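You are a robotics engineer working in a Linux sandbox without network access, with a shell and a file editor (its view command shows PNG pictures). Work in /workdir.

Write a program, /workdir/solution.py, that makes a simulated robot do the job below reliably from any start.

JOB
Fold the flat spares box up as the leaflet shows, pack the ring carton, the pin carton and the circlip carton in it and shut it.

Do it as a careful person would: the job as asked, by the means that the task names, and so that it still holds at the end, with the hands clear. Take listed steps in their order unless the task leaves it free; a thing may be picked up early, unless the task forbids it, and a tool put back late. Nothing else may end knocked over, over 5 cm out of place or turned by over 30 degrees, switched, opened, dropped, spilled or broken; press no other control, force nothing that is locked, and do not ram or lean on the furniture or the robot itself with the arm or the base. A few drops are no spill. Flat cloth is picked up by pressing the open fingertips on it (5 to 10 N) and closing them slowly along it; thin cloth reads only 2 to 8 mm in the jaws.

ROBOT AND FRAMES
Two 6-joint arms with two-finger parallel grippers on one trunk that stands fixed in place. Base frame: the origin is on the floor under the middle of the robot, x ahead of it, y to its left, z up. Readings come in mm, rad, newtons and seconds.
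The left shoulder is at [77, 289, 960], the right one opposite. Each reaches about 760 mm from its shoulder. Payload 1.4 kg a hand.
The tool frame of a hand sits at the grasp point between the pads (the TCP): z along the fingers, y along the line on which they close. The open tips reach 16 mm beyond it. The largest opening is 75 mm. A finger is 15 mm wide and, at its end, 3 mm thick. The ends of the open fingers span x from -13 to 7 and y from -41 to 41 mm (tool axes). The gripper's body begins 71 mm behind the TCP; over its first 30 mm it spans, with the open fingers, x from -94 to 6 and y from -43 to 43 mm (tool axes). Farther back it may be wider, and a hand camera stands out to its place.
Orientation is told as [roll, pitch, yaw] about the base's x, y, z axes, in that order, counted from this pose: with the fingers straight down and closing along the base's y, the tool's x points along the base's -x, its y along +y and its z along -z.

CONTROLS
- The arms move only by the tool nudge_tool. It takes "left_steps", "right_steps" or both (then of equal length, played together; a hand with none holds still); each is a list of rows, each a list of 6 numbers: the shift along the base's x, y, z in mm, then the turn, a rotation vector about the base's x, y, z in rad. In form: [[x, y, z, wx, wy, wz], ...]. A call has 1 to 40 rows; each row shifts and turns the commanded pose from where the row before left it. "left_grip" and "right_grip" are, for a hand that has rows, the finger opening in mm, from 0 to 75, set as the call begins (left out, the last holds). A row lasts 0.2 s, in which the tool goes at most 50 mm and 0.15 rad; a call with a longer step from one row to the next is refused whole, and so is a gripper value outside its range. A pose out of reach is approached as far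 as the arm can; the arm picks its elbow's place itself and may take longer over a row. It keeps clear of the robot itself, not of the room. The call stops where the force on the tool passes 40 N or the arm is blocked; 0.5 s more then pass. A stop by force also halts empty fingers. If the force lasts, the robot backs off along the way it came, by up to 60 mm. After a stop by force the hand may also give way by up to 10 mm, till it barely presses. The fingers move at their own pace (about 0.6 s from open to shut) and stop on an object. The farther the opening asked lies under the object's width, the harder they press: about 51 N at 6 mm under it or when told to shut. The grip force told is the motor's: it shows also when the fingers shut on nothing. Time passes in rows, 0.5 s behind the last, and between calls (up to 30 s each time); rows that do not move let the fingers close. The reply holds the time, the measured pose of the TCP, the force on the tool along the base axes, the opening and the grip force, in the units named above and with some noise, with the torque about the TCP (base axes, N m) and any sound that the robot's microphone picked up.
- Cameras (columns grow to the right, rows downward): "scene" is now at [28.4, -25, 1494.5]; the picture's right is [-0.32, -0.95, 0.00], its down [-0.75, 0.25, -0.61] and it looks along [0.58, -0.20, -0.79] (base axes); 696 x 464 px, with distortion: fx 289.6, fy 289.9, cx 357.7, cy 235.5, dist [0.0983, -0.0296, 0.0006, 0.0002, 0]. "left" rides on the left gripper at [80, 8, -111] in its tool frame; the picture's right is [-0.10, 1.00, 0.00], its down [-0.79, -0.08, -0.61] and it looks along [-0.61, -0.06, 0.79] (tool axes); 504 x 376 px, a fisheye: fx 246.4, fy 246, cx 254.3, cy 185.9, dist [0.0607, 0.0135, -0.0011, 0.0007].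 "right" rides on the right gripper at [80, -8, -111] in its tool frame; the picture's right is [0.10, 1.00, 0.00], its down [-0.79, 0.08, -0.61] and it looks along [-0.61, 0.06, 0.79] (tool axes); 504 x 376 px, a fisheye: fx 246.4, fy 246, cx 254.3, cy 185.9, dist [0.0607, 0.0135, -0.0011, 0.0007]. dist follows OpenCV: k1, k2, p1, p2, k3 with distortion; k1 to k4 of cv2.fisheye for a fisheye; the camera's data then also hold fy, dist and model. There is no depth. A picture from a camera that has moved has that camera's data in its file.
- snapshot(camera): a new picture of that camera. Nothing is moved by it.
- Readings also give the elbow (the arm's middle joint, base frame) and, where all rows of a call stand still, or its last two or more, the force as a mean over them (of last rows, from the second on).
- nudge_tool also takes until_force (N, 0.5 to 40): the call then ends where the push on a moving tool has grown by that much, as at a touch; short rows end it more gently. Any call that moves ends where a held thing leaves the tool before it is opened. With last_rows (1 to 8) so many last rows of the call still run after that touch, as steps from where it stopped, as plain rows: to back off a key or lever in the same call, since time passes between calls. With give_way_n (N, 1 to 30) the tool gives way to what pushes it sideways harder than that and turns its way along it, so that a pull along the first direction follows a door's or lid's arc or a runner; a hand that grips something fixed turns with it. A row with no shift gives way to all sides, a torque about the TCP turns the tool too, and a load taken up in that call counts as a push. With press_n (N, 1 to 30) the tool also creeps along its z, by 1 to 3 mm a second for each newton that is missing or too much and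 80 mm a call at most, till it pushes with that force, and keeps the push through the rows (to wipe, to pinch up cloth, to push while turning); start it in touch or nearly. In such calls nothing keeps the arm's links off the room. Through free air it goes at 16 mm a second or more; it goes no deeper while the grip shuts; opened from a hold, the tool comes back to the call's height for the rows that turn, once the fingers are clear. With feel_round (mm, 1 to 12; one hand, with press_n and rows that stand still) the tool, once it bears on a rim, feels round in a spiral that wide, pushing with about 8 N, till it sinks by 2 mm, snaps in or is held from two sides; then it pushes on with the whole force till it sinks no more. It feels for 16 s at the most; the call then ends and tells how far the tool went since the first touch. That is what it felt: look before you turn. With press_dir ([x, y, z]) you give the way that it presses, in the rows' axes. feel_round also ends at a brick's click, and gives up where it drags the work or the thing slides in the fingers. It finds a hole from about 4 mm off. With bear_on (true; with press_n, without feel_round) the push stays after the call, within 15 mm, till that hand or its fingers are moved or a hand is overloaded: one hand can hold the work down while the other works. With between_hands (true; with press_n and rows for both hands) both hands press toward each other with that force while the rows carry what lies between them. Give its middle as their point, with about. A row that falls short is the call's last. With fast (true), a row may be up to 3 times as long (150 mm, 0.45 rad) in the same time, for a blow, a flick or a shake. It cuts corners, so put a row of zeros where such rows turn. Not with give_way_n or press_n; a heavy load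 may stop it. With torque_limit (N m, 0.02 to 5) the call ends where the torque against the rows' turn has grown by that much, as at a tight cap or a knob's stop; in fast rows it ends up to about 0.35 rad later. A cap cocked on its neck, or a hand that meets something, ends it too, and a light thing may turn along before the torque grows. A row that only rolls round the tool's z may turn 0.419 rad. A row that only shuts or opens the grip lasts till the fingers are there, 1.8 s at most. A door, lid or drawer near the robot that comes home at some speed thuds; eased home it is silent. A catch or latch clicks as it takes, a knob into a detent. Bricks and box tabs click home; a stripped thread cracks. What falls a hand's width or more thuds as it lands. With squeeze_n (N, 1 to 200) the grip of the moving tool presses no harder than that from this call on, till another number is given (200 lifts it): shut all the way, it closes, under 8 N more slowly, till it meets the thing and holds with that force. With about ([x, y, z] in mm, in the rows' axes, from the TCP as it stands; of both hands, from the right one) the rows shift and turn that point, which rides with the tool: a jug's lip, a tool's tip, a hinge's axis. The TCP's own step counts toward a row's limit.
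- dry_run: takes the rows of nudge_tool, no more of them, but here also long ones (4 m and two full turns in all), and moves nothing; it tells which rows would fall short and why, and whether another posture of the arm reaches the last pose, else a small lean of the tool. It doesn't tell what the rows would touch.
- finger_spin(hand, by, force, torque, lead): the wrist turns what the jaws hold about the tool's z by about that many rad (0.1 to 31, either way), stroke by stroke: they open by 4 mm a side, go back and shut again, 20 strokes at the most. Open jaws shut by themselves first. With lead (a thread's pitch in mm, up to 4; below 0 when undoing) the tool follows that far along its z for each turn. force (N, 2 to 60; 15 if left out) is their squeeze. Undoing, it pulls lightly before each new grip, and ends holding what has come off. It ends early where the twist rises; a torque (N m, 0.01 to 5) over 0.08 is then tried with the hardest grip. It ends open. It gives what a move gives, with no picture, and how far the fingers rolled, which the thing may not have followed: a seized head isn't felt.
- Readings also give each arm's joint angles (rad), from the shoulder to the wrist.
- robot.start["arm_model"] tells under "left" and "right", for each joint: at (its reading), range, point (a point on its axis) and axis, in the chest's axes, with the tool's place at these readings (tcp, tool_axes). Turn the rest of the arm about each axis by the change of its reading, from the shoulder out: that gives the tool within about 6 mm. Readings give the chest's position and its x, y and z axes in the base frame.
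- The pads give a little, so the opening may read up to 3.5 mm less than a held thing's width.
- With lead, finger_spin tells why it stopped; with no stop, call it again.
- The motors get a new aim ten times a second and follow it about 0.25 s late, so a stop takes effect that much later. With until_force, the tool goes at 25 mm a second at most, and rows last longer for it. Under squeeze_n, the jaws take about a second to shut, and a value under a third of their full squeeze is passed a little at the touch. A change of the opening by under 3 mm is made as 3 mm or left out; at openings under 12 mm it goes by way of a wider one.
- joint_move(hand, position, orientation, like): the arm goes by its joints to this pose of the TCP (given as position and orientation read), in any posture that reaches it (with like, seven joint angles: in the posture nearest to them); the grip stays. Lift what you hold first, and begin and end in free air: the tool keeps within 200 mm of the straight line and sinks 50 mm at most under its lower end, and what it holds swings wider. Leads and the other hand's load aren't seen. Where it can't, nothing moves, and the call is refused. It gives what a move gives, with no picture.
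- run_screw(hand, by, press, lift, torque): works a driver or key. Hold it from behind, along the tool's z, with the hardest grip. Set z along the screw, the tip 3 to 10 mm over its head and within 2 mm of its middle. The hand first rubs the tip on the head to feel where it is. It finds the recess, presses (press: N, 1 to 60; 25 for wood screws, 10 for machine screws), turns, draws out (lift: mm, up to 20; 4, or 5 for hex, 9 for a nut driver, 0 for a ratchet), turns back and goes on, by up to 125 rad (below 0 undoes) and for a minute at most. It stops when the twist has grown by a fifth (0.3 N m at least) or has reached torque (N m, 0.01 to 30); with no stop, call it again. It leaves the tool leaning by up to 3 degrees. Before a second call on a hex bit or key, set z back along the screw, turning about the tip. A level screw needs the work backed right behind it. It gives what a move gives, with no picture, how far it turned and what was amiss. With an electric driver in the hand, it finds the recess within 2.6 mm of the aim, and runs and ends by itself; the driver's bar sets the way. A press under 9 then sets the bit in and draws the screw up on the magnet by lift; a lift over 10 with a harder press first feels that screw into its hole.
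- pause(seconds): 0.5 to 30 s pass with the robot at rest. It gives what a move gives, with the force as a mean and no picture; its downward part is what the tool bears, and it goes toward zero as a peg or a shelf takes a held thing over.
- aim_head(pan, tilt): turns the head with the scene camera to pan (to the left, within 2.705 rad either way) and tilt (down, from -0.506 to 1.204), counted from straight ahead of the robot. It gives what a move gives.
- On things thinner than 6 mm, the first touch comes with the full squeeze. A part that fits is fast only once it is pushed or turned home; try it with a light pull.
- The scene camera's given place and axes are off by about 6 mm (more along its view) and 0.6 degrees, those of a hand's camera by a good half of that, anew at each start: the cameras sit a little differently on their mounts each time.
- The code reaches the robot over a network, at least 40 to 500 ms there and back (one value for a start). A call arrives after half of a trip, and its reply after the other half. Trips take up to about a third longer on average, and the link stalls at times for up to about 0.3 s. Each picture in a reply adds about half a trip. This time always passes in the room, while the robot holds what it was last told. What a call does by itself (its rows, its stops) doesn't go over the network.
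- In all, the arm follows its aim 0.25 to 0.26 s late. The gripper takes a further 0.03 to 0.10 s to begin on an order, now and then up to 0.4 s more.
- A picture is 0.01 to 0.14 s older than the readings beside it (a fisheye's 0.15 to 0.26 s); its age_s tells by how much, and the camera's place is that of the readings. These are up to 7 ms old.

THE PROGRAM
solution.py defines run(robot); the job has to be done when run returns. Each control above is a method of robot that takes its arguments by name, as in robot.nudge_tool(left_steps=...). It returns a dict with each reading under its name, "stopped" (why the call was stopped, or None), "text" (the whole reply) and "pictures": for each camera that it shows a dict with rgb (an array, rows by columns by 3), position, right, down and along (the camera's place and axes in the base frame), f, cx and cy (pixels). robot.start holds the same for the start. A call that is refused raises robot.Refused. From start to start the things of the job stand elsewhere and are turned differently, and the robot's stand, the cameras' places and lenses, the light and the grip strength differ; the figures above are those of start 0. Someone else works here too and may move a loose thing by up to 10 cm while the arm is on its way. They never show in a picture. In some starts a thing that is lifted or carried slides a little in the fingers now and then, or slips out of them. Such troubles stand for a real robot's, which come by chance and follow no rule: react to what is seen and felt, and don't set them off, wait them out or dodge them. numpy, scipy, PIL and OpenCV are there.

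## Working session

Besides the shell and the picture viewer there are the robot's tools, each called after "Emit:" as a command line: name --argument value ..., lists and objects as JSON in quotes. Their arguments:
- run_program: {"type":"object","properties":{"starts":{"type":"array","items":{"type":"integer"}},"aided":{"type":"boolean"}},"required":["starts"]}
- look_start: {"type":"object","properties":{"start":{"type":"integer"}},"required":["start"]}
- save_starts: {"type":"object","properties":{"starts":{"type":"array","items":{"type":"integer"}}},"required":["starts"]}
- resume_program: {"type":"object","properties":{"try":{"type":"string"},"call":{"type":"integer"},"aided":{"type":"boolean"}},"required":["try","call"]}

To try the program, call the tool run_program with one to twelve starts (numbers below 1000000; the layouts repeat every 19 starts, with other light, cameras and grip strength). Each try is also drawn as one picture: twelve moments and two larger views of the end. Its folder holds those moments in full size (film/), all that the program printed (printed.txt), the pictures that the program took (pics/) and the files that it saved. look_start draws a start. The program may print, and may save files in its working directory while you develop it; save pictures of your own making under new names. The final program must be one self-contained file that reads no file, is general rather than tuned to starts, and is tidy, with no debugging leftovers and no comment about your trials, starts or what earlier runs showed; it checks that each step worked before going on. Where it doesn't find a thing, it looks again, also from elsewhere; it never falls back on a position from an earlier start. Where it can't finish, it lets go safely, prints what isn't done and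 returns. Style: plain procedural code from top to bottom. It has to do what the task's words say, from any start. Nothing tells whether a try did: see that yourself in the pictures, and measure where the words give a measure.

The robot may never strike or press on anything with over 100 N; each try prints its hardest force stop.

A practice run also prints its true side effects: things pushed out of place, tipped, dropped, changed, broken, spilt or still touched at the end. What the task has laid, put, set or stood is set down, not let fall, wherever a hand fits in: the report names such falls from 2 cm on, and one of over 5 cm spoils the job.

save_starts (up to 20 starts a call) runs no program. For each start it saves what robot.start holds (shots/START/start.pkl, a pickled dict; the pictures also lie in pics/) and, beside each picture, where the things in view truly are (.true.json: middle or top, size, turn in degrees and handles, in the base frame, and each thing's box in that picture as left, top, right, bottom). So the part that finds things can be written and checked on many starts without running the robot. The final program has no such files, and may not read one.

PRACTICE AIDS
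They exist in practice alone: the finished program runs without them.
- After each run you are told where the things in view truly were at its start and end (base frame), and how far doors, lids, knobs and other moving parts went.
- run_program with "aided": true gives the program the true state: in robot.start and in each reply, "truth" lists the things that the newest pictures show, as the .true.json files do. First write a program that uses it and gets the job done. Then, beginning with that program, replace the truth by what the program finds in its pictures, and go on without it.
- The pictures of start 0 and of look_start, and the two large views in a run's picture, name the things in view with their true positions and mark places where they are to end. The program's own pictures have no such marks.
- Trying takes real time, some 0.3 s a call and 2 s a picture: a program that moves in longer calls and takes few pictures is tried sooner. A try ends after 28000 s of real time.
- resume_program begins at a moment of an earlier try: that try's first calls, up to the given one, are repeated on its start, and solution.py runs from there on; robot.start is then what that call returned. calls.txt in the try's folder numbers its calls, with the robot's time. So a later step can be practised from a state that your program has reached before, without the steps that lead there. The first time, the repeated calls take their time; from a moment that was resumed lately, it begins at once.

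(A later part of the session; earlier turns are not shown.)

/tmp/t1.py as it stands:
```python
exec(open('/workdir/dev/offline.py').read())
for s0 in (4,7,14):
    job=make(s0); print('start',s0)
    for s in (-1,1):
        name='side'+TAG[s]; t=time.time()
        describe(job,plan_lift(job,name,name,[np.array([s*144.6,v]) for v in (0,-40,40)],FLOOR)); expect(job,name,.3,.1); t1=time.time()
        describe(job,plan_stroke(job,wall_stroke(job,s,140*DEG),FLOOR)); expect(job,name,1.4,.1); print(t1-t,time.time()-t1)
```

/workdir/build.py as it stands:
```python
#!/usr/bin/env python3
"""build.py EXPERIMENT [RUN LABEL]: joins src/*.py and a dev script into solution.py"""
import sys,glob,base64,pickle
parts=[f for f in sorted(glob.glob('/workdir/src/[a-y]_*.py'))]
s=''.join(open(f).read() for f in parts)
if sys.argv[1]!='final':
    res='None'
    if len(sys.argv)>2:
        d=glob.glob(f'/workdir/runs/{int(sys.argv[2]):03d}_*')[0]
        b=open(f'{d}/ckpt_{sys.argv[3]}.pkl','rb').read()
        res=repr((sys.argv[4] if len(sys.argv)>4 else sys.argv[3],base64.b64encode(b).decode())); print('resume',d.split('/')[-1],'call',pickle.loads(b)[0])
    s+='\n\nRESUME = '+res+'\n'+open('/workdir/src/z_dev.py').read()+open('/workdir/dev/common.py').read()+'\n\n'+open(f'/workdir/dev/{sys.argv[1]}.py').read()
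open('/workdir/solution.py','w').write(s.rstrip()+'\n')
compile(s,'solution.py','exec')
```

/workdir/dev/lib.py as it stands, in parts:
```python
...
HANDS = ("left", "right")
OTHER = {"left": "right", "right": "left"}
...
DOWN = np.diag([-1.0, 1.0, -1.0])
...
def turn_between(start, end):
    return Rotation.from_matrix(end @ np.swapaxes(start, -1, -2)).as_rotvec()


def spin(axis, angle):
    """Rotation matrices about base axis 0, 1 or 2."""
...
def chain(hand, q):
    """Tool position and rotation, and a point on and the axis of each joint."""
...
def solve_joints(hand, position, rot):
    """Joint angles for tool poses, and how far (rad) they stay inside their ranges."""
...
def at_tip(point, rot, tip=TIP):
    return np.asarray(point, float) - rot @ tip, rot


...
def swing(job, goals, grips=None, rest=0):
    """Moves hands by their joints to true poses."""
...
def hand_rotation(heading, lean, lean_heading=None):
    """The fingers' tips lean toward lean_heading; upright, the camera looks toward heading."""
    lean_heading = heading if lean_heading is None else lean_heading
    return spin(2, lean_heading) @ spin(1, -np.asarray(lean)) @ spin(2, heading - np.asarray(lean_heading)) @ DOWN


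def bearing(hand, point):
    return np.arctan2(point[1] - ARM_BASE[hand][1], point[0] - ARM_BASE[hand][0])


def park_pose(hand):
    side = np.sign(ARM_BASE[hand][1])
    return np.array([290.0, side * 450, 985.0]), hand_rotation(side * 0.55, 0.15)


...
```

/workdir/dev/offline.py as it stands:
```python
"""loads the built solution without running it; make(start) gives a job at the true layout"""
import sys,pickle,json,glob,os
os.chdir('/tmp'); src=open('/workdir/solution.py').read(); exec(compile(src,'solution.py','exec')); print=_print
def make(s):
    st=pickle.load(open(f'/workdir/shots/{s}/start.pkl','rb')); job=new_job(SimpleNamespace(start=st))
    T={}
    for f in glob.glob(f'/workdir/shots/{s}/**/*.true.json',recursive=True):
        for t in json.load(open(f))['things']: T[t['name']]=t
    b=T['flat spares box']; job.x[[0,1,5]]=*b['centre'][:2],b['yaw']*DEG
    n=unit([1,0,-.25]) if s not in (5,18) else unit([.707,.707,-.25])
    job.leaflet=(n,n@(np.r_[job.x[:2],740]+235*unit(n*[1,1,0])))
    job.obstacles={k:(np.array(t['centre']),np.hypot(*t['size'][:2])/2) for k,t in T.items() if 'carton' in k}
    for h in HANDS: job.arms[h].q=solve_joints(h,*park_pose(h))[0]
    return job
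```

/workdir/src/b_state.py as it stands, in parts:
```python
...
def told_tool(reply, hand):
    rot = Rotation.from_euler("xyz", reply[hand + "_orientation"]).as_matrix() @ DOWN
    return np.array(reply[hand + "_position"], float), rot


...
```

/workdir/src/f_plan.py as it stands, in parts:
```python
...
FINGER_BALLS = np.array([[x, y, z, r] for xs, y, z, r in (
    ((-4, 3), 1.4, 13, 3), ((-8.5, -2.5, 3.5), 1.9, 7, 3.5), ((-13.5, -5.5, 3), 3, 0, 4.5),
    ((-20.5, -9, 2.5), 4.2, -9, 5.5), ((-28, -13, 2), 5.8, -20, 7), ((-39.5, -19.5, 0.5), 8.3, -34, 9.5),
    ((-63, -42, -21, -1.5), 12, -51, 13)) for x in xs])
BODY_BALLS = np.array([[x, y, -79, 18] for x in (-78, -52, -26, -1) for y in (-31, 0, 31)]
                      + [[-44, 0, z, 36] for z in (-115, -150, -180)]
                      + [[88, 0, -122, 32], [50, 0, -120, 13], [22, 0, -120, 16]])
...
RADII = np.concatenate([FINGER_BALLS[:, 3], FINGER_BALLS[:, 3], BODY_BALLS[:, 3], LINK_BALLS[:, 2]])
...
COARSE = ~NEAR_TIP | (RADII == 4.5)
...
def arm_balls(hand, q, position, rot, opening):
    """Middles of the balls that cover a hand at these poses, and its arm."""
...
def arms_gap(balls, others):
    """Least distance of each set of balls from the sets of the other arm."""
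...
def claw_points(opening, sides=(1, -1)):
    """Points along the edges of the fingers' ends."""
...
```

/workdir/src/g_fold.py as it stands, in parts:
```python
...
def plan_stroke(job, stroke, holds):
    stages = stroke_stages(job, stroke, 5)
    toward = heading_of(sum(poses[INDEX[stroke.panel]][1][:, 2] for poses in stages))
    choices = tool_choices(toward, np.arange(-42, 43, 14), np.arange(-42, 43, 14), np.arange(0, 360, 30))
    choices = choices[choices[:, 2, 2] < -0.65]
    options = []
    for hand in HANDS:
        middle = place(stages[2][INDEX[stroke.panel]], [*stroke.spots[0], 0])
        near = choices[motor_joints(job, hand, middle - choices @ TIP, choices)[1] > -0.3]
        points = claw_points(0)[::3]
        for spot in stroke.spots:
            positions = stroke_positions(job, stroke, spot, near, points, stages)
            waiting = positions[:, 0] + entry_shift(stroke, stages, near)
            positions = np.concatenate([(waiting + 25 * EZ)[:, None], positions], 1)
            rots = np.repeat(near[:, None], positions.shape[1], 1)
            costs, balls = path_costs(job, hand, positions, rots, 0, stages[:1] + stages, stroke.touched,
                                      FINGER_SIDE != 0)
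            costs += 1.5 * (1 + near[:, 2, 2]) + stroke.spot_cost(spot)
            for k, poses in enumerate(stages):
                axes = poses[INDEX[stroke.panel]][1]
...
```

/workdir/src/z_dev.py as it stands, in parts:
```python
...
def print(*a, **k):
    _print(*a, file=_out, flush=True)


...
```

```bash
cd /workdir; python3 - <<'E'
import re
s=open('src/g_fold.py').read()
s=s.replace("""        points = claw_points(0)[::3]
        for spot in stroke.spots:
""","""        points = claw_points(0)[::3]
        for spot in stroke.spots * (len(near) > 0):
""")
open('src/g_fold.py','w').write(s)
E
git add -A src dev build.py p >/dev/null 2>&1; git commit -qm "library" ; ./build.py x4; python3 /tmp/t1.py 2>&1 | tail -16
```

```text
   plan left cost 0.19 total 0.58 at [144.6 -40. ] z [  0. -47. -88.] x [ -0.  88. -47.] open 0 over 0 hold [-70. -45.] [ -7.  31. -95.]
1.2198100090026855 4.896809816360474
start 7
   plan right cost 0.09 total 0.44 at [-144.6    0. ] z [ 11.  50. -86.] x [  6. -87. -50.] open 0 over 2 hold [0. 0.] [-10. -22. -97.]
   plan right cost 0.23 total 0.60 at [-144.6    0. ] z [ 21.  47. -86.] x [ 58. -76. -27.] open 0 over 0 hold [70.  0.] [  8. -31. -95.]
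1.5640857219696045 4.7058799266815186
   plan left cost 1.62 total 2.38 at [144.6  40. ] z [ 21. -50. -84.] x [ 12.  87. -49.] open 0 over 26 hold [-35.   0.] [ 52.  37. -76.]
   plan left cost 0.38 total 0.96 at [144.6   0. ] z [ 41. -47. -78.] x [-65.  44. -61.] open 0 over 0 hold [-35. -45.] [ 43.  30. -85.]
0.269390344619751 0.551896333694458
start 14
   no plan
   plan right cost 1.04 total 2.14 at [-144.6  -40. ] z [-59.  47. -66.] x [-31. -88. -35.] open 0 over 0 hold [70.  0.] [-16. -58. -80.]
0.23666906356811523 3.963937282562256
   plan left cost 0.03 total 0.36 at [144.6 -40. ] z [-12. -26. -96.] x [ -3.  97. -26.] open 0 over 1 hold [-35. -45.] [ 13.  15. -98.]
   plan left cost 0.09 total 0.45 at [144.6  40. ] z [-23. -24. -94.] x [ -6.  97. -23.] open 0 over 0 hold [-70.  45.] [ -5.  31. -95.]
2.0706136226654053 5.473073482513428bash: git: command not found
```

Emit:
run_program --starts '[4]' --aided true

```text
start 4: the program ran to its end; ended at 60 s after 24 calls; force stops 0; side effects: kit box is still touched; picture: runs/016_start4/film.png
truly, at the start (base frame, mm): flat spares box middle [372.0, 136.0, 741.0], turned 2.0 degrees; ring carton middle [448.0, -132.0, 749.0], turned 167.0 degrees; flat spares box inside top [372.0, 137.0, 743.0], turned 2.0 degrees; pin carton middle [535.0, -189.0, 750.0], turned -83.0 degrees; circlip carton middle [525.0, -75.0, 749.0], turned -74.0 degrees; flat spares box left side middle [251.0, 132.0, 741.0], turned to 0.0 degrees (shut 90.0, open 0.0); flat spares box left front ear middle [255.0, 34.0, 741.0], turned to -0.0 degrees (shut 90.0, open 0.0); flat spares box front wall middle [375.0, 40.0, 741.0], turned to -0.0 degrees (shut 90.0, open 0.0); flat spares box wall top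 middle [376.0, 13.0, 741.0], turned to -0.0 degrees (shut 90.0, open 0.0); flat spares box inner wall middle [377.0, -14.0, 741.0], turned to -0.0 degrees (shut 90.0, open 0.0); flat spares box left back ear middle [248.0, 227.0, 741.0], turned to 0.0 degrees (shut 90.0, open 0.0); flat spares box back wall middle [369.0, 231.0, 741.0], turned to -0.0 degrees (shut 90.0, open 0.0); flat spares box right side middle [492.0, 140.0, 741.0], turned to 0.0 degrees (shut 90.0, open 0.0); flat spares box right front ear middle [496.0, 42.0, 741.0], turned to -0.0 degrees (shut 90.0, open 0.0); flat spares box right back ear middle [489.0, 235.0, 741.0], turned to 0.0 degrees (shut 90.0, open 0.0); flat spares box left lid wing middle [255.0, 321.0, 741.0], turned to 0.0 degrees (shut 90.0, open 0.0)
truly, at the end (base frame, mm): flat spares box middle [372.0, 136.0, 741.0], turned 2.0 degrees; ring carton middle [448.0, -132.0, 749.0], turned 167.0 degrees; flat spares box inside top [372.0, 137.0, 743.0], turned 2.0 degrees; pin carton middle [535.0, -189.0, 750.0], turned -83.0 degrees; circlip carton middle [525.0, -75.0, 749.0], turned -74.0 degrees; flat spares box right side middle [492.0, 140.0, 741.0], turned to 0.0 degrees (shut 90.0, open 0.0); flat spares box right front ear middle [496.0, 42.0, 741.0], turned to 0.0 degrees (shut 90.0, open 0.0); flat spares box front wall middle [375.0, 40.0, 741.0], turned to 0.0 degrees (shut 90.0, open 0.0); flat spares box wall top middle [376.0, 12.0, 742.0], turned to -0.0 degrees (shut 90.0, open 0.0); flat spares box inner wall middle [377.0, -14.0, 742.0], turned to -0.0 degrees (shut 90.0, open 0.0); flat spares box right back ear middle [489.0, 235.0, 741.0], turned to 0.0 degrees (shut 90.0, open 0.0); flat spares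 box back wall middle [369.0, 231.0, 741.0], turned to 0.0 degrees (shut 90.0, open 0.0); flat spares box left front ear middle [255.0, 34.0, 742.0], turned to -0.0 degrees (shut 90.0, open 0.0); flat spares box left side middle [251.0, 132.0, 742.0], turned to -0.0 degrees (shut 90.0, open 0.0); flat spares box left back ear middle [248.0, 227.0, 742.0], turned to -0.0 degrees (shut 90.0, open 0.0); flat spares box right lid wing middle [475.0, 328.0, 741.0], turned to 0.0 degrees (shut 90.0, open 0.0)
truly, parts that move: flat spares box left side turns from 90 (shut) to 0 (open) degrees: 0 at the start, 0 to 0 on the way, -0 at the end; flat spares box left front ear turns from 90 (shut) to 0 (open) degrees: -0 at the start, -0 to -0 on the way, -0 at the end; flat spares box front wall turns from 90 (shut) to 0 (open) degrees: -0 at the start, -0 to -0 on the way, 0 at the end; flat spares box wall top turns from 90 (shut) to 0 (open) degrees: -0 at the start, -0 to -0 on the way, -0 at the end; flat spares box inner wall turns from 90 (shut) to 0 (open) degrees: -0 at the start, -0 to -0 on the way, -0 at the end; flat spares box left back ear turns from 90 (shut) to 0 (open) degrees: 0 at the start, 0 to 0 on the way, -0 at the end; flat spares box back wall turns from 90 (shut) to 0 (open) degrees: -0 at the start, -0 to -0 on the way, 0 at the end; flat spares box right side turns from 90 (shut) to 0 (open) degrees: 0 at the start, 0 to 0 on the way, 0 at the end
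```

```bash
cd /workdir; ./p
```

```text
/workdir/runs/016_start4
--- survey at call 0, clock 0
--- sides at call 21, clock 46
   plan right cost 0.66 total 1.08 at [-144.6  -40. ] z [-12.  26. -96.] x [ -3. -97. -26.] open 0 over 16 hold [ 70. -45.] [-12. -21. -97.]
   cpu 2.3
   [24] right hand out of reach, approached as far as the arm can: row 24 (row 24: the arm would meet the other arm; short by 3.0 mm and 0.017 rad)
Traceback (most recent call last):
  File "solution.py", line 1535, in run
    step(job)
    ~~~~^^^^^
  File "solution.py", line 1573, in sides
    lift_edge(job,p); glance(job,p.hand)
    ~~~~~~~~~^^^^^^^
  File "solution.py", line 1307, in lift_edge
    travel(job, hand, at_tip(points[0] + 12 * ways[0] + 20 * EZ, rot, tip), plan.opening)
    ~~~~~~^^^^^^^^^^^^^^^^^^^^^^^^^^^^^^^^^^^^^^^^^^^^^^^^^^^^^^^^^^^^^^^^^^^^^^^^^^^^^^^
  File "solution.py", line 1094, in travel
    raise Failed(f"the {hand} hand met something on its way")
<run_path>.Failed: the right hand met something on its way
```

```bash
cd /workdir; ls runs/016_start4 runs/016_start4/film; cat > /tmp/t2.py <<'E'
exec(open('/workdir/dev/offline.py').read())
log,views=pickle.load(open('/workdir/runs/016_start4/log.pkl','rb'))
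c,n,kw,r=log[-1]
print(r['text'][:900])
B={}
for h in HANDS:
    t=told_tool(r,h); q=solve_joints(h,*t)[0]; B[h]=arm_balls(h,q,*t,0); print(h,q*57.3)
d=np.linalg.norm(B['left'][:,None]-B['right'][None],axis=-1)-RADII[:,None]-RADII[None]
for k in np.argsort(d.ravel())[:6]:
    i,j=divmod(k,len(RADII)); print(i,j,d[i,j].round(),RADII[i],RADII[j],B['left'][i],B['right'][j])
print(len(RADII),len(FINGER_BALLS),len(BODY_BALLS))
E
python3 /tmp/t2.py
```

```text
runs/016_start4:
calls.txt
ckpt_sides.pkl
ckpt_survey.pkl
film
film.png
log.pkl
out.txt
pics
printed.txt
solution.py

runs/016_start4/film:
00_0s.png
01_4s.png
02_11s.png
03_17s.png
04_23s.png
05_29s.png
06_29s.png
07_37s.png
08_46s.png
09_53s.png
10_60s.png
11_60s.png
clock: 60.4
left_position: [441.6, 95.3, 754.2]
left_orientation: [0.077, 0.236, 1.075]
left_wrist_force: [-0.1, 0.8, 18.5]
left_wrist_torque: [0.01, -0.14, -0.04]
left_grip_width: 0.0
left_grip_force: 42.1
left_joint angles: [0.312, 1.002, 0.0, 1.321, 0.941, 1.354, 1.365]
left_elbow: [291.2, 226.0, 1102.1]
right_position: [297.3, 26.9, 913.6]
right_orientation: [0.119, -0.246, 1.382]
right_wrist_force: [-5.4, -6.4, -1.9]
right_wrist_torque: [-0.1, 0.01, -0.07]
right_grip_width: 0.0
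right_grip_force: 42.1
right_joint angles: [0.902, 0.524, 0.0, 1.41, 1.042, 1.353, -0.476]
right_elbow: [154.0, -180.9, 1188.9]
right hand out of reach, approached as far as the arm can: row 24 (row 24: the arm would meet the other arm; short by 3.0 mm and 0.017 rad)
right joints allow a turn about the tool's z of: [2.618, 0.0]
chest position: [-0.3, 0.0, 960.1]
chest axes: [[1.0, 0.0, 0.0003], [0.0, 1.0, 0.0
left [-17.9  57.4  75.6  53.9 -12.4  78.2]
right [51.7 30.1 80.7 59.8 12.5 27.3]
64 42 64.0 50.0 18.0 [ 385.   195.3 1046.5] [ 347.5   75.8 1005.1]
65 43 69.0 60.0 18.0 [ 336.9  210.8 1074.9] [ 317.1   80.7 1008.7]
64 43 70.0 50.0 18.0 [ 385.   195.3 1046.5] [ 317.1   80.7 1008.7]
63 42 70.0 45.0 18.0 [ 426.9  181.8 1021.8] [ 347.5   75.8 1005.1]
65 44 71.0 60.0 18.0 [ 336.9  210.8 1074.9] [ 286.7   85.6 1012.2]
65 42 74.0 60.0 18.0 [ 336.9  210.8 1074.9] [ 347.5   75.8 1005.1]
69 21 18
```

View /workdir/runs/016_start4/film.png

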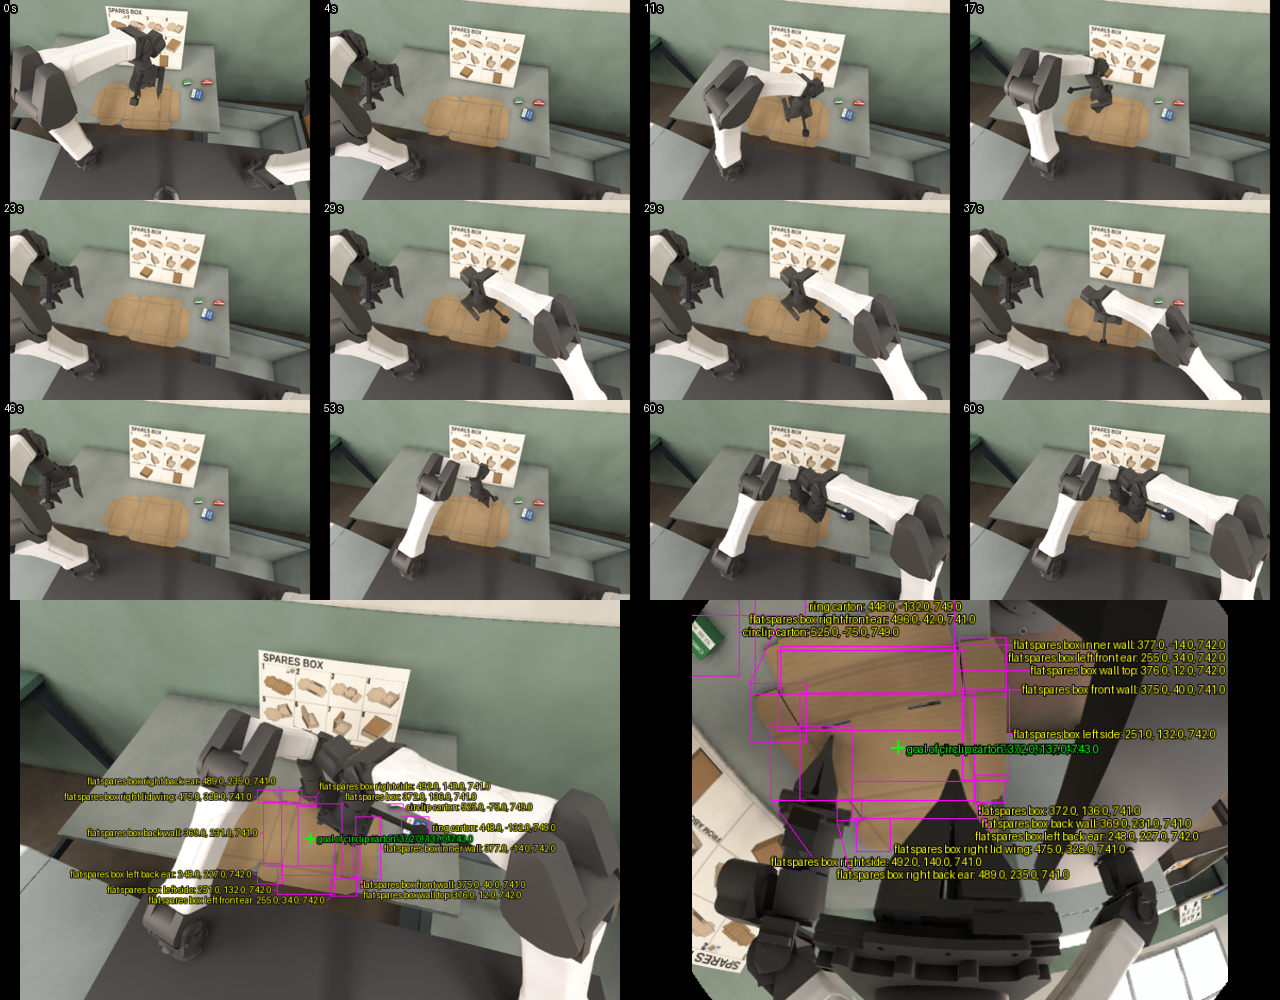

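```bash
cd /workdir; cat > dev/x5.py <<'E'
def probe(job):
    swing(job, {hand: park_pose(hand) for hand in HANDS}, {hand: 0 for hand in HANDS},rest=3)
    rng=np.random.default_rng(1); out=[]
    home={h:told_tool(job.reply,h) for h in HANDS}
    def rnd(h,pt):
        t=bearing(h,pt); lean=rng.uniform(0,.8)
        return at_tip(pt,hand_rotation(t+rng.uniform(-1.6,1.6),lean,t+rng.uniform(-1.6,1.6)))
    def rows(h,a,b,n):
        qa,qb=solve_joints(h,*a)[0],solve_joints(h,*b)[0]
        q=np.linspace(qa,qb,n+1); p,r=chain(h,q)[:2]
        return q,np.hstack([np.diff(p,axis=0),turn_between(r[:-1],r[1:])])
    while len(out)<260:
        a=np.array([rng.uniform(250,560),rng.uniform(-50,280),rng.uniform(742,800)])
        b=a+[rng.uniform(-130,130),rng.uniform(-130,60),rng.uniform(0,40)]
        P={'left':rnd('left',a),'right':rnd('right',b)}
        Q={h:solve_joints(h,*P[h]) for h in HANDS}
        if min(Q[h][1] for h in HANDS)<.1: continue
        B={h:arm_balls(h,Q[h][0],*P[h],0) for h in HANDS}
        g=arms_gap(B['left'],B['right'])
        if not -15<g<25: continue
        first=HANDS[len(out)%2]; second=OTHER[first]
        q1,r1=rows(first,home[first],P[first],8); q2,r2=rows(second,home[second],P[second],32)
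        try: r=job.robot._r.dry_run(**{first+'_steps':np.vstack([r1,np.zeros((32,6))]).round(5).tolist(),second+'_steps':np.vstack([np.zeros((8,6)),r2]).round(5).tolist()})
        except job.robot.Refused as e: print('refused',e); break
        out.append((first,q1[-1],q2,{k:v for k,v in r.items() if k!='pictures'}))
        if len(out)<5: print(round(float(g)),r)
    pickle.dump(out,open('probe.pkl','wb'))
DEV_STEPS=[('probe',probe)]
E
./build.py x5
```

```text
(no output)
```

Emit:
run_program --starts '[4]' --aided true

```text
start 4: the program ran to its end; ended at 26 s after 261 calls; force stops 0; side effects: none; picture: runs/017_start4/film.png
truly, at the start (base frame, mm): flat spares box middle [372.0, 136.0, 741.0], turned 2.0 degrees; ring carton middle [448.0, -132.0, 749.0], turned 167.0 degrees; flat spares box inside top [372.0, 137.0, 743.0], turned 2.0 degrees; pin carton middle [535.0, -189.0, 750.0], turned -83.0 degrees; circlip carton middle [525.0, -75.0, 749.0], turned -74.0 degrees; flat spares box left side middle [251.0, 132.0, 741.0], turned to 0.0 degrees (shut 90.0, open 0.0); flat spares box left front ear middle [255.0, 34.0, 741.0], turned to -0.0 degrees (shut 90.0, open 0.0); flat spares box front wall middle [375.0, 40.0, 741.0], turned to -0.0 degrees (shut 90.0, open 0.0); flat spares box wall top middle [376.0, 13.0, 741.0], turned to -0.0 degrees (shut 90.0, open 0.0); flat spares box inner wall middle [377.0, -14.0, 741.0], turned to -0.0 degrees (shut 90.0, open 0.0); flat spares box left back ear middle [248.0, 227.0, 741.0], turned to 0.0 degrees (shut 90.0, open 0.0); flat spares box back wall middle [369.0, 231.0, 741.0], turned to -0.0 degrees (shut 90.0, open 0.0); flat spares box right side middle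 [492.0, 140.0, 741.0], turned to 0.0 degrees (shut 90.0, open 0.0); flat spares box right front ear middle [496.0, 42.0, 741.0], turned to -0.0 degrees (shut 90.0, open 0.0); flat spares box right back ear middle [489.0, 235.0, 741.0], turned to 0.0 degrees (shut 90.0, open 0.0); flat spares box left lid wing middle [255.0, 321.0, 741.0], turned to 0.0 degrees (shut 90.0, open 0.0)
truly, at the end (base frame, mm): flat spares box middle [372.0, 136.0, 741.0], turned 2.0 degrees; ring carton middle [448.0, -132.0, 749.0], turned 167.0 degrees; flat spares box inside top [372.0, 137.0, 743.0], turned 2.0 degrees; pin carton middle [535.0, -189.0, 750.0], turned -83.0 degrees; circlip carton middle [525.0, -75.0, 749.0], turned -74.0 degrees; flat spares box lid flap middle [363.0, 408.0, 741.0], turned to 0.0 degrees (shut 90.0, open 0.0); flat spares box left lid wing middle [255.0, 321.0, 741.0], turned to 0.0 degrees (shut 90.0, open 0.0); flat spares box lid middle [365.0, 322.0, 741.0], turned to -0.0 degrees (shut 90.0, open 0.0); flat spares box right lid wing middle [475.0, 328.0, 741.0], turned to 0.0 degrees (shut 90.0, open 0.0); flat spares box left back ear middle [248.0, 227.0, 741.0], turned to 0.0 degrees (shut 90.0, open 0.0); flat spares box back wall middle [369.0, 231.0, 741.0], turned to -0.0 degrees (shut 90.0, open 0.0); flat spares box right back ear middle [489.0, 235.0, 741.0], turned to 0.0 degrees (shut 90.0, open 0.0); flat spares box left side middle [251.0, 132.0, 741.0], turned to 0.0 degrees (shut 90.0, open 0.0)
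truly, parts that move: flat spares box left side turns from 90 (shut) to 0 (open) degrees: 0 at the start, 0 to 0 on the way, 0 at the end; flat spares box left front ear turns from 90 (shut) to 0 (open) degrees: -0 at the start, -0 to -0 on the way, -0 at the end; flat spares box front wall turns from 90 (shut) to 0 (open) degrees: -0 at the start, -0 to -0 on the way, -0 at the end; flat spares box wall top turns from 90 (shut) to 0 (open) degrees: -0 at the start, -0 to -0 on the way, -0 at the end; flat spares box inner wall turns from 90 (shut) to 0 (open) degrees: -0 at the start, -0 to -0 on the way, -0 at the end; flat spares box left back ear turns from 90 (shut) to 0 (open) degrees: 0 at the start, 0 to 0 on the way, 0 at the end; flat spares box back wall turns from 90 (shut) to 0 (open) degrees: -0 at the start, -0 to -0 on the way, -0 at the end; flat spares box right side turns from 90 (shut) to 0 (open) degrees: 0 at the start, 0 to 0 on the way, 0 at the end
```

```bash
cd /workdir; ./p '' 900
```

```text
/workdir/runs/017_start4
--- probe at call 0, clock 0
-5 {'stopped': None, 'text': 'every row is in reach', 'every row is in reach': '', 'truth': [{'name': 'flat spares box', 'centre': [372.0, 136.0, 741.0], 'size': [193.0, 143.0, 3.0], 'yaw': 2.0, 'tilt': 0, 'foot_top_z': [740.0, 743.0]}, {'name': 'ring carton', 'centre': [448.0, -132.0, 749.0], 'size': [56.0, 56.0, 18.0], 'yaw': 167.0, 'tilt': 0, 'foot_top_z': [740.0, 758.0]}, {'name': 'flat spares box inside', 'top': [372.0, 137.0, 743.0], 'size': [166.0, 106.0], 'yaw': 2.0}, {'name': 'pin carton', 'centre': [535.0, -189.0, 750.0], 'size': [54.0, 22.0, 20.0], 'yaw': -83.0, 'tilt': 0, 'foot_top_z': [740.0, 760.0]}, {'name': 'circlip carton', 'centre': [525.0, -75.0, 749.0], 'size': [40.0, 30.0, 18.0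], 'yaw': -74.0, 'tilt': 0, 'foot_top_z': [740.0, 758.0]}, {'name': 'flat spares box lid flap', 'centre': [363.0, 408.0, 741.0], 'handles': [[362.0, 420.0, 741.0]], 'moves': 'turns', 'axis': [1
-8 {'stopped': None, 'text': 'left hand would fall short: row 40 (row 40: the arm would meet the other arm; short by 8.0 mm and 0.017 rad; another posture of the arm reaches the last pose)', 'left hand would fall short': 'row 40 (row 40: the arm would meet the other arm; short by 8.0 mm and 0.017 rad; another posture of the arm reaches the last pose)', 'truth': [{'name': 'flat spares box', 'centre': [372.0, 136.0, 741.0], 'size': [193.0, 143.0, 3.0], 'yaw': 2.0, 'tilt': 0, 'foot_top_z': [740.0, 743.0]}, {'name': 'ring carton', 'centre': [448.0, -132.0, 749.0], 'size': [56.0, 56.0, 18.0], 'yaw': 167.0, 'tilt': 0, 'foot_top_z': [740.0, 758.0]}, {'name': 'flat spares box inside', 'top': [372.0, 137.0, 743.0], 'size': [166.0, 106.0], 'yaw': 2.0}, {'name': 'pin carton', 'centre': [535.0, -189.0, 750.0], 'size': [54.0, 22.0, 20.0], 'yaw': -83.0, 'tilt': 0, 'foot_top_z': [740.0, 760.0]}, {'name
-3 {'stopped': None, 'text': 'every row is in reach', 'every row is in reach': '', 'truth': [{'name': 'flat spares box', 'centre': [372.0, 136.0, 741.0], 'size': [193.0, 143.0, 3.0], 'yaw': 2.0, 'tilt': 0, 'foot_top_z': [740.0, 743.0]}, {'name': 'ring carton', 'centre': [448.0, -132.0, 749.0], 'size': [56.0, 56.0, 18.0], 'yaw': 167.0, 'tilt': 0, 'foot_top_z': [740.0, 758.0]}, {'name': 'flat spares box inside', 'top': [372.0, 137.0, 743.0], 'size': [166.0, 106.0], 'yaw': 2.0}, {'name': 'pin carton', 'centre': [535.0, -189.0, 750.0], 'size': [54.0, 22.0, 20.0], 'yaw': -83.0, 'tilt': 0, 'foot_top_z': [740.0, 760.0]}, {'name': 'circlip carton', 'centre': [525.0, -75.0, 749.0], 'size': [40.0, 30.0, 18.0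], 'yaw': -74.0, 'tilt': 0, 'foot_top_z': [740.0, 758.0]}, {'name': 'flat spares box lid flap', 'centre': [363.0, 408.0, 741.0], 'handles': [[362.0, 420.0, 741.0]], 'moves': 'turns', 'axis': [1
23 {'stopped': None, 'text': 'every row is in reach', 'every row is in reach': '', 'truth': [{'name': 'flat spares box', 'centre': [372.0, 136.0, 741.0], 'size': [193.0, 143.0, 3.0], 'yaw': 2.0, 'tilt': 0, 'foot_top_z': [740.0, 743.0]}, {'name': 'ring carton', 'centre': [448.0, -132.0, 749.0], 'size': [56.0, 56.0, 18.0], 'yaw': 167.0, 'tilt': 0, 'foot_top_z': [740.0, 758.0]}, {'name': 'flat spares box inside', 'top': [372.0, 137.0, 743.0], 'size': [166.0, 106.0], 'yaw': 2.0}, {'name': 'pin carton', 'centre': [535.0, -189.0, 750.0], 'size': [54.0, 22.0, 20.0], 'yaw': -83.0, 'tilt': 0, 'foot_top_z': [740.0, 760.0]}, {'name': 'circlip carton', 'centre': [525.0, -75.0, 749.0], 'size': [40.0, 30.0, 18.0], 'yaw': -74.0, 'tilt': 0, 'foot_top_z': [740.0, 758.0]}, {'name': 'flat spares box lid flap', 'centre': [363.0, 408.0, 741.0], 'handles': [[362.0, 420.0, 741.0]], 'moves': 'turns', 'axis': [1
--- end at call 1, clock 4
```

```bash
cd /workdir; cat > /tmp/t3.py <<'E'
exec(open('/workdir/dev/offline.py').read())
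import re
out=pickle.load(open('/workdir/runs/017_start4/probe.pkl','rb'))
def cls(i): return 'fin' if i<42 else 'palm' if i<54 else 'barrel' if i<57 else 'cam' if i<60 else 'L%d'%(i-60)
def balls(h,q): return arm_balls(h,q,*chain(h,q)[:2],0)
res=[];okg=[]
for first,q1,q2,r in out:
    second=OTHER[first]; A=balls(first,q1)
    m=re.search(r'row (\d+): the arm would meet the other arm; short by ([\d.]+)',r['text'])
    if m and int(m[1])>8:
        k=int(m[1])-8; step=np.linalg.norm(chain(second,q2[k])[0]-chain(second,q2[k-1])[0]); f=min(float(m[2])/step,1)
        q=q2[k]+f*(q2[k-1]-q2[k]); Bq=balls(second,q)
        d=np.linalg.norm(A[:,None]-Bq[None],axis=-1)-RADII[:,None]-RADII[None]; i,j=divmod(d.argmin(),len(RADII))
        res.append((round(d.min()),cls(i),cls(j)))
    elif 'every' in r['text']:
        Bq=balls(second,q2[-1]); d=np.linalg.norm(A[:,None]-Bq[None],axis=-1)-RADII[:,None]-RADII[None]; i,j=divmod(d.argmin(),len(RADII))
        okg.append((round(d.min()),cls(i),cls(j)))
    else: print(r['text'][:200])
print(len(res),sorted(res,reverse=True)); print(len(okg),sorted(okg)[:25])
log,views=pickle.load(open('/workdir/runs/016_start4/log.pkl','rb'))
c,n,kw,r=log[-1]; print(np.array(kw['right_steps'])[18:28]*[1,1,1,57,57,57], len(kw['right_steps']))
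E
python3 /tmp/t3.py
```

```text
left hand would fall short: row 40 (row 40: the arm would meet the robot's body; short by 3.0 mm and 0.0 rad; no clear posture reaches the last pose from here; it does with the tool turned by [-0.244,
left hand would fall short: row 40 (row 40: the arm would meet the robot's body; short by 6.0 mm and 0.017 rad; no clear posture reaches the last pose from here; it does with the tool turned by [-0.20
right hand would fall short: row 39, 40 (row 39: the arm would meet the robot's body; short by 24.0 mm and 0.035 rad; no clear posture reaches the last pose from here; it does with the tool turned by 
right hand would fall short: row 37, 38, 39, 40 (row 37: the arm would meet the robot's body; short by 25.0 mm and 0.105 rad; no clear posture reaches the last pose from here)
left hand would fall short: row 8 (row 8: the arm would meet the robot's body; short by 31.0 mm and 0.105 rad; no clear posture reaches the last pose from here; it does with the tool turned by [-0.105
right hand would fall short: row 8, 9, 10, 11, 12, 13, 14, 15, 16, 17, 18, 19, 20, 21, 22, 23, 24, 25, 26, 27, 28, 29, 30, 31, 32, 33, 34, 35, 36, 37, 38, 39, 40 (row 8: the arm would meet the robot's
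left hand would fall short: row 8, 9, 10, 11, 12, 13, 14, 15, 16, 17, 18, 19, 20, 21, 22, 23, 24, 25, 26, 27, 28, 29, 30, 31, 32, 33, 34, 35, 36, 37, 38, 39, 40 (row 8: the arm would meet the robot's 
left hand would fall short: row 35, 36, 37, 38, 39, 40 (row 35: the arm would meet the robot's body; short by 10.0 mm and 0.017 rad; no clear posture reaches the last pose from here)
right hand would fall short: row 8, 9, 10, 11, 12, 13, 14, 15, 16, 17, 18, 19, 20, 21, 22, 23, 24, 25, 26, 27, 28, 29, 30, 31, 32, 33, 34, 35, 36, 37, 38, 39, 40 (row 8: the arm would meet the robot's
left hand would fall short: row 40 (row 40: the arm would meet the robot's body; short by 15.0 mm and 0.035 rad; no clear posture reaches the last pose from here; it does with the tool turned by [-0.2
right hand would fall short: row 39, 40 (row 39: the arm would meet the robot's body; short by 19.0 mm and 0.035 rad; no clear posture reaches the last pose from here; it does with the tool turned by 
left hand would fall short: row 40 (row 40: the arm would meet the robot's body; short by 11.0 mm and 0.035 rad; no clear posture reaches the last pose from here; it does with the tool turned by [-0.0
right hand would fall short: row 7, 8, 9, 10, 11, 12, 13, 14, 15, 16, 17, 18, 19, 20, 21, 22, 23, 24, 25, 26, 27, 28, 29, 30, 31, 32, 33, 34, 35, 36, 37, 38, 39, 40 (row 7: the arm would meet the robo
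left hand would fall short: row 37, 38 (row 37: the arm would meet the robot's body; short by 3.0 mm and 0.0 rad; another posture of the arm reaches the last pose)
right hand would fall short: row 8, 
right hand would fall short: row 14, 15, 17, 19, 20, 22, 23, 24, 25, 26, 27, 28, 29, 30, 33, 34, 35, 36, 37, 38, 39, 40 (row 14: the arm would meet the robot's body; short by 3.0 mm and 0.017 rad; no 
right hand would fall short: row 39, 40 (row 39: the arm would meet the robot's body; short by 26.0 mm and 0.07 rad; no clear posture reaches the last pose from here)
right hand would fall short: row 8, 9, 10, 11, 12, 13, 14, 15, 16, 17, 18, 19, 20, 21, 22, 23, 24, 25, 26, 27, 28, 29, 30, 31, 32, 33, 34, 35, 36, 37, 38, 39, 40 (row 8: the arm would meet the robot's
left hand would fall short: row 8, 9, 10, 11, 12, 13, 14, 15, 16, 17, 18, 19, 20, 21, 22, 23, 24, 25, 26, 27, 28, 29, 30, 31, 32, 33, 34, 35, 36, 37, 38, 39, 40 (row 8: the arm would meet the robot's 
left hand would fall short: row 39, 40 (row 39: the arm would meet the robot's body; short by 3.0 mm and 0.017 rad; no clear posture reaches the last pose from here; it does with the tool turned by [0
left hand would fall short: row 8, 9, 10, 11, 12, 13, 14, 15, 16, 17, 18, 19, 20, 21, 22, 23, 24, 25, 26, 27, 28, 29, 30, 31, 32, 33, 34, 35, 36, 37, 38, 39, 40 (row 8: the arm would meet the robot's 
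left hand would fall short: row 38, 39, 40 (row 38: the arm would meet the robot's body; short by 9.0 mm and 0.017 rad; no clear posture reaches the last pose from here; it does with the tool turned b
right hand would fall short: row 8, 9, 10, 11, 12, 13, 14, 15, 16, 17, 18, 19, 20, 21, 22, 23, 24, 25, 26, 27, 28, 29, 30, 31, 32, 33, 34, 35, 36, 37, 38, 39, 40 (row 8: the arm would meet the robot's
right hand would fall short: row 8, 9, 10, 11, 12, 13, 14, 15, 16, 17, 18, 19, 20, 21, 22, 23, 24, 25, 26, 27, 28, 29, 30, 31, 32, 33, 34, 35, 36, 37, 38, 39, 40 (row 8: the arm would meet the robot's
right hand would fall short: row 8, 9, 10, 11, 12, 13, 14, 15, 16, 17, 18, 19, 20, 21, 22, 23, 24, 25, 26, 27, 28, 29, 30, 31, 32, 33, 34, 35, 36, 37, 38, 39, 40 (row 8: the arm would meet the robot's
left hand would fall short: row 39, 40 (row 39: the arm would meet the robot's body; short by 13.0 mm and 0.035 rad; no clear posture reaches the last pose from here; it does with the tool turned by [
95 [(65, 'palm', 'palm'), (57, 'barrel', 'palm'), (55, 'barrel', 'palm'), (52, 'barrel', 'cam'), (51, 'barrel', 'palm'), (50, 'palm', 'palm'), (50, 'barrel', 'palm'), (48, 'palm', 'palm'), (45, 'palm', 'palm'), (45, 'barrel', 'palm'), (44, 'barrel', 'cam'), (44, 'L0', 'cam'), (42, 'L1', 'barrel'), (42, 'L0', 'cam'), (39, 'palm', 'cam'), (38, 'barrel', 'palm'), (37, 'palm', 'palm'), (35, 'palm', 'fin'), (35, 'L1', 'L1'), (34, 'palm', 'palm'), (33, 'L0', 'cam'), (32, 'palm', 'fin'), (31, 'palm', 'palm'), (30, 'L1', 'barrel'), (30, 'L0', 'cam'), (28, 'palm', 'fin'), (27, 'palm', 'palm'), (27, 'palm', 'palm'), (27, 'fin', 'palm'), (26, 'palm', 'palm'), (26, 'palm', 'palm'), (25, 'palm', 'palm'), (25, 'palm', 'palm'), (22, 'palm', 'palm'), (22, 'palm', 'palm'), (22, 'L1', 'barrel'), (21, 'barrel',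 'palm'), (21, 'barrel', 'palm'), (20, 'palm', 'palm'), (20, 'palm', 'palm'), (20, 'barrel', 'palm'), (19, 'palm', 'fin'), (18, 'palm', 'barrel'), (16, 'palm', 'palm'), (16, 'palm', 'palm'), (16, 'palm', 'cam'), (15, 'palm', 'palm'), (15, 'palm', 'palm'), (15, 'fin', 'cam'), (14, 'palm', 'palm'), (14, 'fin', 'palm'), (14, 'cam', 'palm'), (13, 'palm', 'palm'), (13, 'palm', 'palm'), (13, 'palm', 'fin'), (12, 'fin', 'palm'), (11, 'palm', 'palm'), (10, 'palm', 'fin'), (8, 'palm', 'palm'), (6, 'palm', 'palm'), (6, 'palm', 'fin'), (6, 'palm', 'fin'), (5, 'palm', 'palm'), (5, 'palm', 'cam'), (5, 'barrel', 'cam'), (4, 'barrel', 'palm'), (3, 'palm', 'palm'), (3, 'palm', 'palm'), (3, 'palm', 'barrel'), (2, 'palm', 'palm'), (1, 'palm', 'fin'), (1, 'palm', 'fin'), (1, 'fin', 'palm'), (1, 'cam', 'cam'), (-1, 'palm', 'palm'), (-3, 'L1', 'L3'), (-4, 'palm', 'palm'), (-4, 'palm', 'palm'), (-4, 'palm', 'fin'), (-4, 'palm', 'barrel'), (-4, 'cam', 'palm'), (-5, 'palm', 'palm'), (-5, 'palm', 'barrel'), (-5, 'fin', 'palm'), (-6, 'cam', 'cam'), (-8, 'palm', 'palm'), (-8, 'palm', 'fin'), (-11, 'palm', 'palm'), (-11, 'cam', 'palm'), (-12, 'palm', 'palm'), (-13, 'palm', 'palm'), (-16, 'cam', 'barrel'), (-27, 'cam', 'barrel'), (-31, 'cam', 'palm'), (-31, 'cam', 'barrel')]
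140 [(-15, 'fin', 'palm'), (-14, 'cam', 'barrel'), (-14, 'fin', 'palm'), (-14, 'palm', 'cam'), (-14, 'palm', 'palm'), (-14, 'palm', 'palm'), (-13, 'cam', 'cam'), (-13, 'cam', 'palm'), (-13, 'fin', 'palm'), (-13, 'palm', 'cam'), (-13, 'palm', 'palm'), (-12, 'palm', 'cam'), (-11, 'cam', 'cam'), (-10, 'barrel', 'cam'), (-10, 'barrel', 'cam'), (-10, 'palm', 'cam'), (-10, 'palm', 'palm'), (-9, 'barrel', 'cam'), (-9, 'palm', 'cam'), (-9, 'palm', 'palm'), (-9, 'palm', 'palm'), (-8, 'cam', 'palm'), (-8, 'palm', 'cam'), (-8, 'palm', 'palm'), (-7, 'cam', 'palm')]
[[ -9.8  27.6  -8.5   0.6  -0.1   6. ]
 [-11.6  25.9  -8.3   0.6  -0.    5.7]
 [-13.3  24.1  -8.1   0.5  -0.    5.4]
 [-14.6  22.3  -7.8   0.5   0.    5.2]
 [-15.5  20.5  -7.6   0.5   0.    4.9]
 [-16.2  18.6  -7.3   0.5   0.    4.7]
 [-16.7  16.8  -7.    0.5   0.1   4.4]
 [-16.9  15.   -6.7   0.5   0.1   4.2]
 [-19.2   3.4 -17.4  -1.3   1.1   3.2]
 [ -2.1   3.  -18.5  -1.   -0.9  -1.9]] 35
```

View /workdir/runs/016_start4/film/11_60s.png

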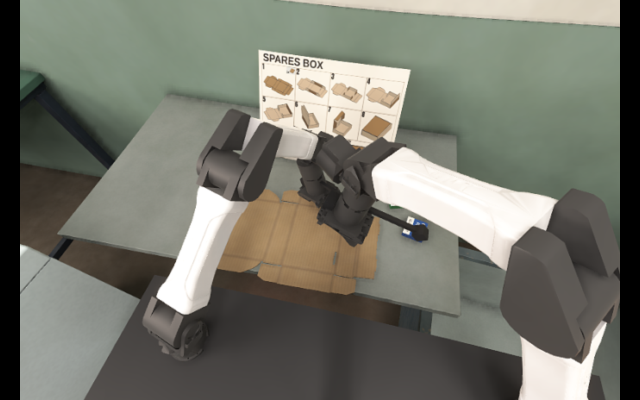

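```bash
cd /workdir; cat > /tmp/t4.py <<'E'
exec(open('/workdir/dev/offline.py').read())
import re
from scipy.optimize import least_squares
out=pickle.load(open('/workdir/runs/017_start4/probe.pkl','rb'))
S=[];P=[]
for first,q1,q2,r in out:
    second=OTHER[first]
    def pair(q): return (q1,q) if first=='left' else (q,q1)
    m=re.search(r'row (\d+): the arm would meet the other arm; short by ([\d.]+)',r['text'])
    if m and int(m[1])>8:
        k=int(m[1])-8; step=np.linalg.norm(chain(second,q2[k])[0]-chain(second,q2[k-1])[0]); f=min(float(m[2])/step,1)
        S.append(pair(q2[k]+f*(q2[k-1]-q2[k]))); P+=[pair(q2[k-2]),pair(q2[k-4])]
    elif 'every' in r['text']: P+=[pair(q2[-1]),pair(q2[-3])]
log,views=pickle.load(open('/workdir/runs/016_start4/log.pkl','rb')); r=log[-1][3]
S.append(tuple(solve_joints(h,*told_tool(r,h))[0] for h in HANDS))
A=np.array(S+P); ns=len(S)
def frames(h,q):
    pos,rot,pts,ax=chain(h,q)
    side=rot@DOWN@spin(2,-q[:,5]); pitch=side@spin(0,-q[:,4])
    return [(pos,rot),(pts[:,4],side),(pts[:,4],pitch)]
F={h:frames(h,A[:,i]) for i,h in enumerate(HANDS)}
B={h:arm_balls(h,A[:,i],*F[h][0],0)[:,COARSE] for i,h in enumerate(HANDS)}; R=RADII[COARSE]
d0=(np.linalg.norm(B['left'][:,:,None]-B['right'][:,None],axis=-1)-R[:,None]-R).min((1,2))
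def gaps(fr,p):
    p=p.reshape(-1,4); E={h:np.stack([F[h][f][0]+F[h][f][1]@b[:3] for f,b in zip(fr,p)],1) for h in HANDS}
    g=d0
    for h in HANDS:
        O=np.concatenate([B[OTHER[h]],E[OTHER[h]]],1); RR=np.r_[R,p[:,3]]
        g=np.minimum(g,(np.linalg.norm(E[h][:,:,None]-O[:,None],axis=-1)-p[:,3,None]-RR).min((1,2)))
    return g
def res(p,fr):
    g=gaps(fr,p); return np.r_[np.maximum(g[:ns],0),0.5*np.minimum(g[ns:]-np.minimum(d0[ns:],0),0)]
rng=np.random.default_rng(0); fr=[]; p=np.zeros(0)
print('base',np.sum(np.maximum(d0[:ns],0)**2))
for it in range(4):
    c=[]
    for t in range(500):
        f=rng.integers(3); b=np.r_[rng.uniform(-90,90,3)+([-44,0,-110] if f==0 else 0),25]
        c.append((np.sum(res(np.r_[p,b],fr+[f])**2),f,b))
    c.sort(key=lambda x:x[0]); best=None
    for _,f,b in c[:5]:
        s=least_squares(res,np.r_[p,b],args=(fr+[f],),diff_step=1e-2,max_nfev=20)
        if best is None or s.cost<best[0].cost: best=(s,f)
    p=best[0].x; fr.append(int(best[1])); print(2*best[0].cost,fr); print(p.reshape(-1,4))
print(np.sort(gaps(fr,p)[:ns])[::-1][:20], gaps(fr,p)[ns-1])
E
time python3 /tmp/t4.py
```

```text
base 64457.26912449207
2054.060566399412 [1]
[[83.4  8.  -5.2 30.7]]
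2008.1908182777624 [1, 2]
[[84.3  7.2 -6.7 29.9]
 [18.4  5.  52.3 37.3]]
1986.0749611196907 [1, 2, 1]
[[84.8  7.6 -6.8 29.5]
 [18.4  5.4 52.2 37.5]
 [59.6 -0.9 10.2 21.9]]
1887.4318289658083 [1, 2, 1, 1]
[[86.9  8.2 -8.7 27.6]
 [20.1  6.2 52.2 38. ]
 [59.6 -0.8 10.3 21.8]
 [62.4  7.1 27.7 27.3]]
[27.6 15.   7.6  4.1  3.8  2.9  2.8  2.5  2.3  2.   2.   1.4  1.3  1.2  0.3 -0.1 -0.5 -0.5 -0.5 -0.8] 27.6217380547009
real	0m38.627s
user	0m38.116s
sys	0m0.266s
```

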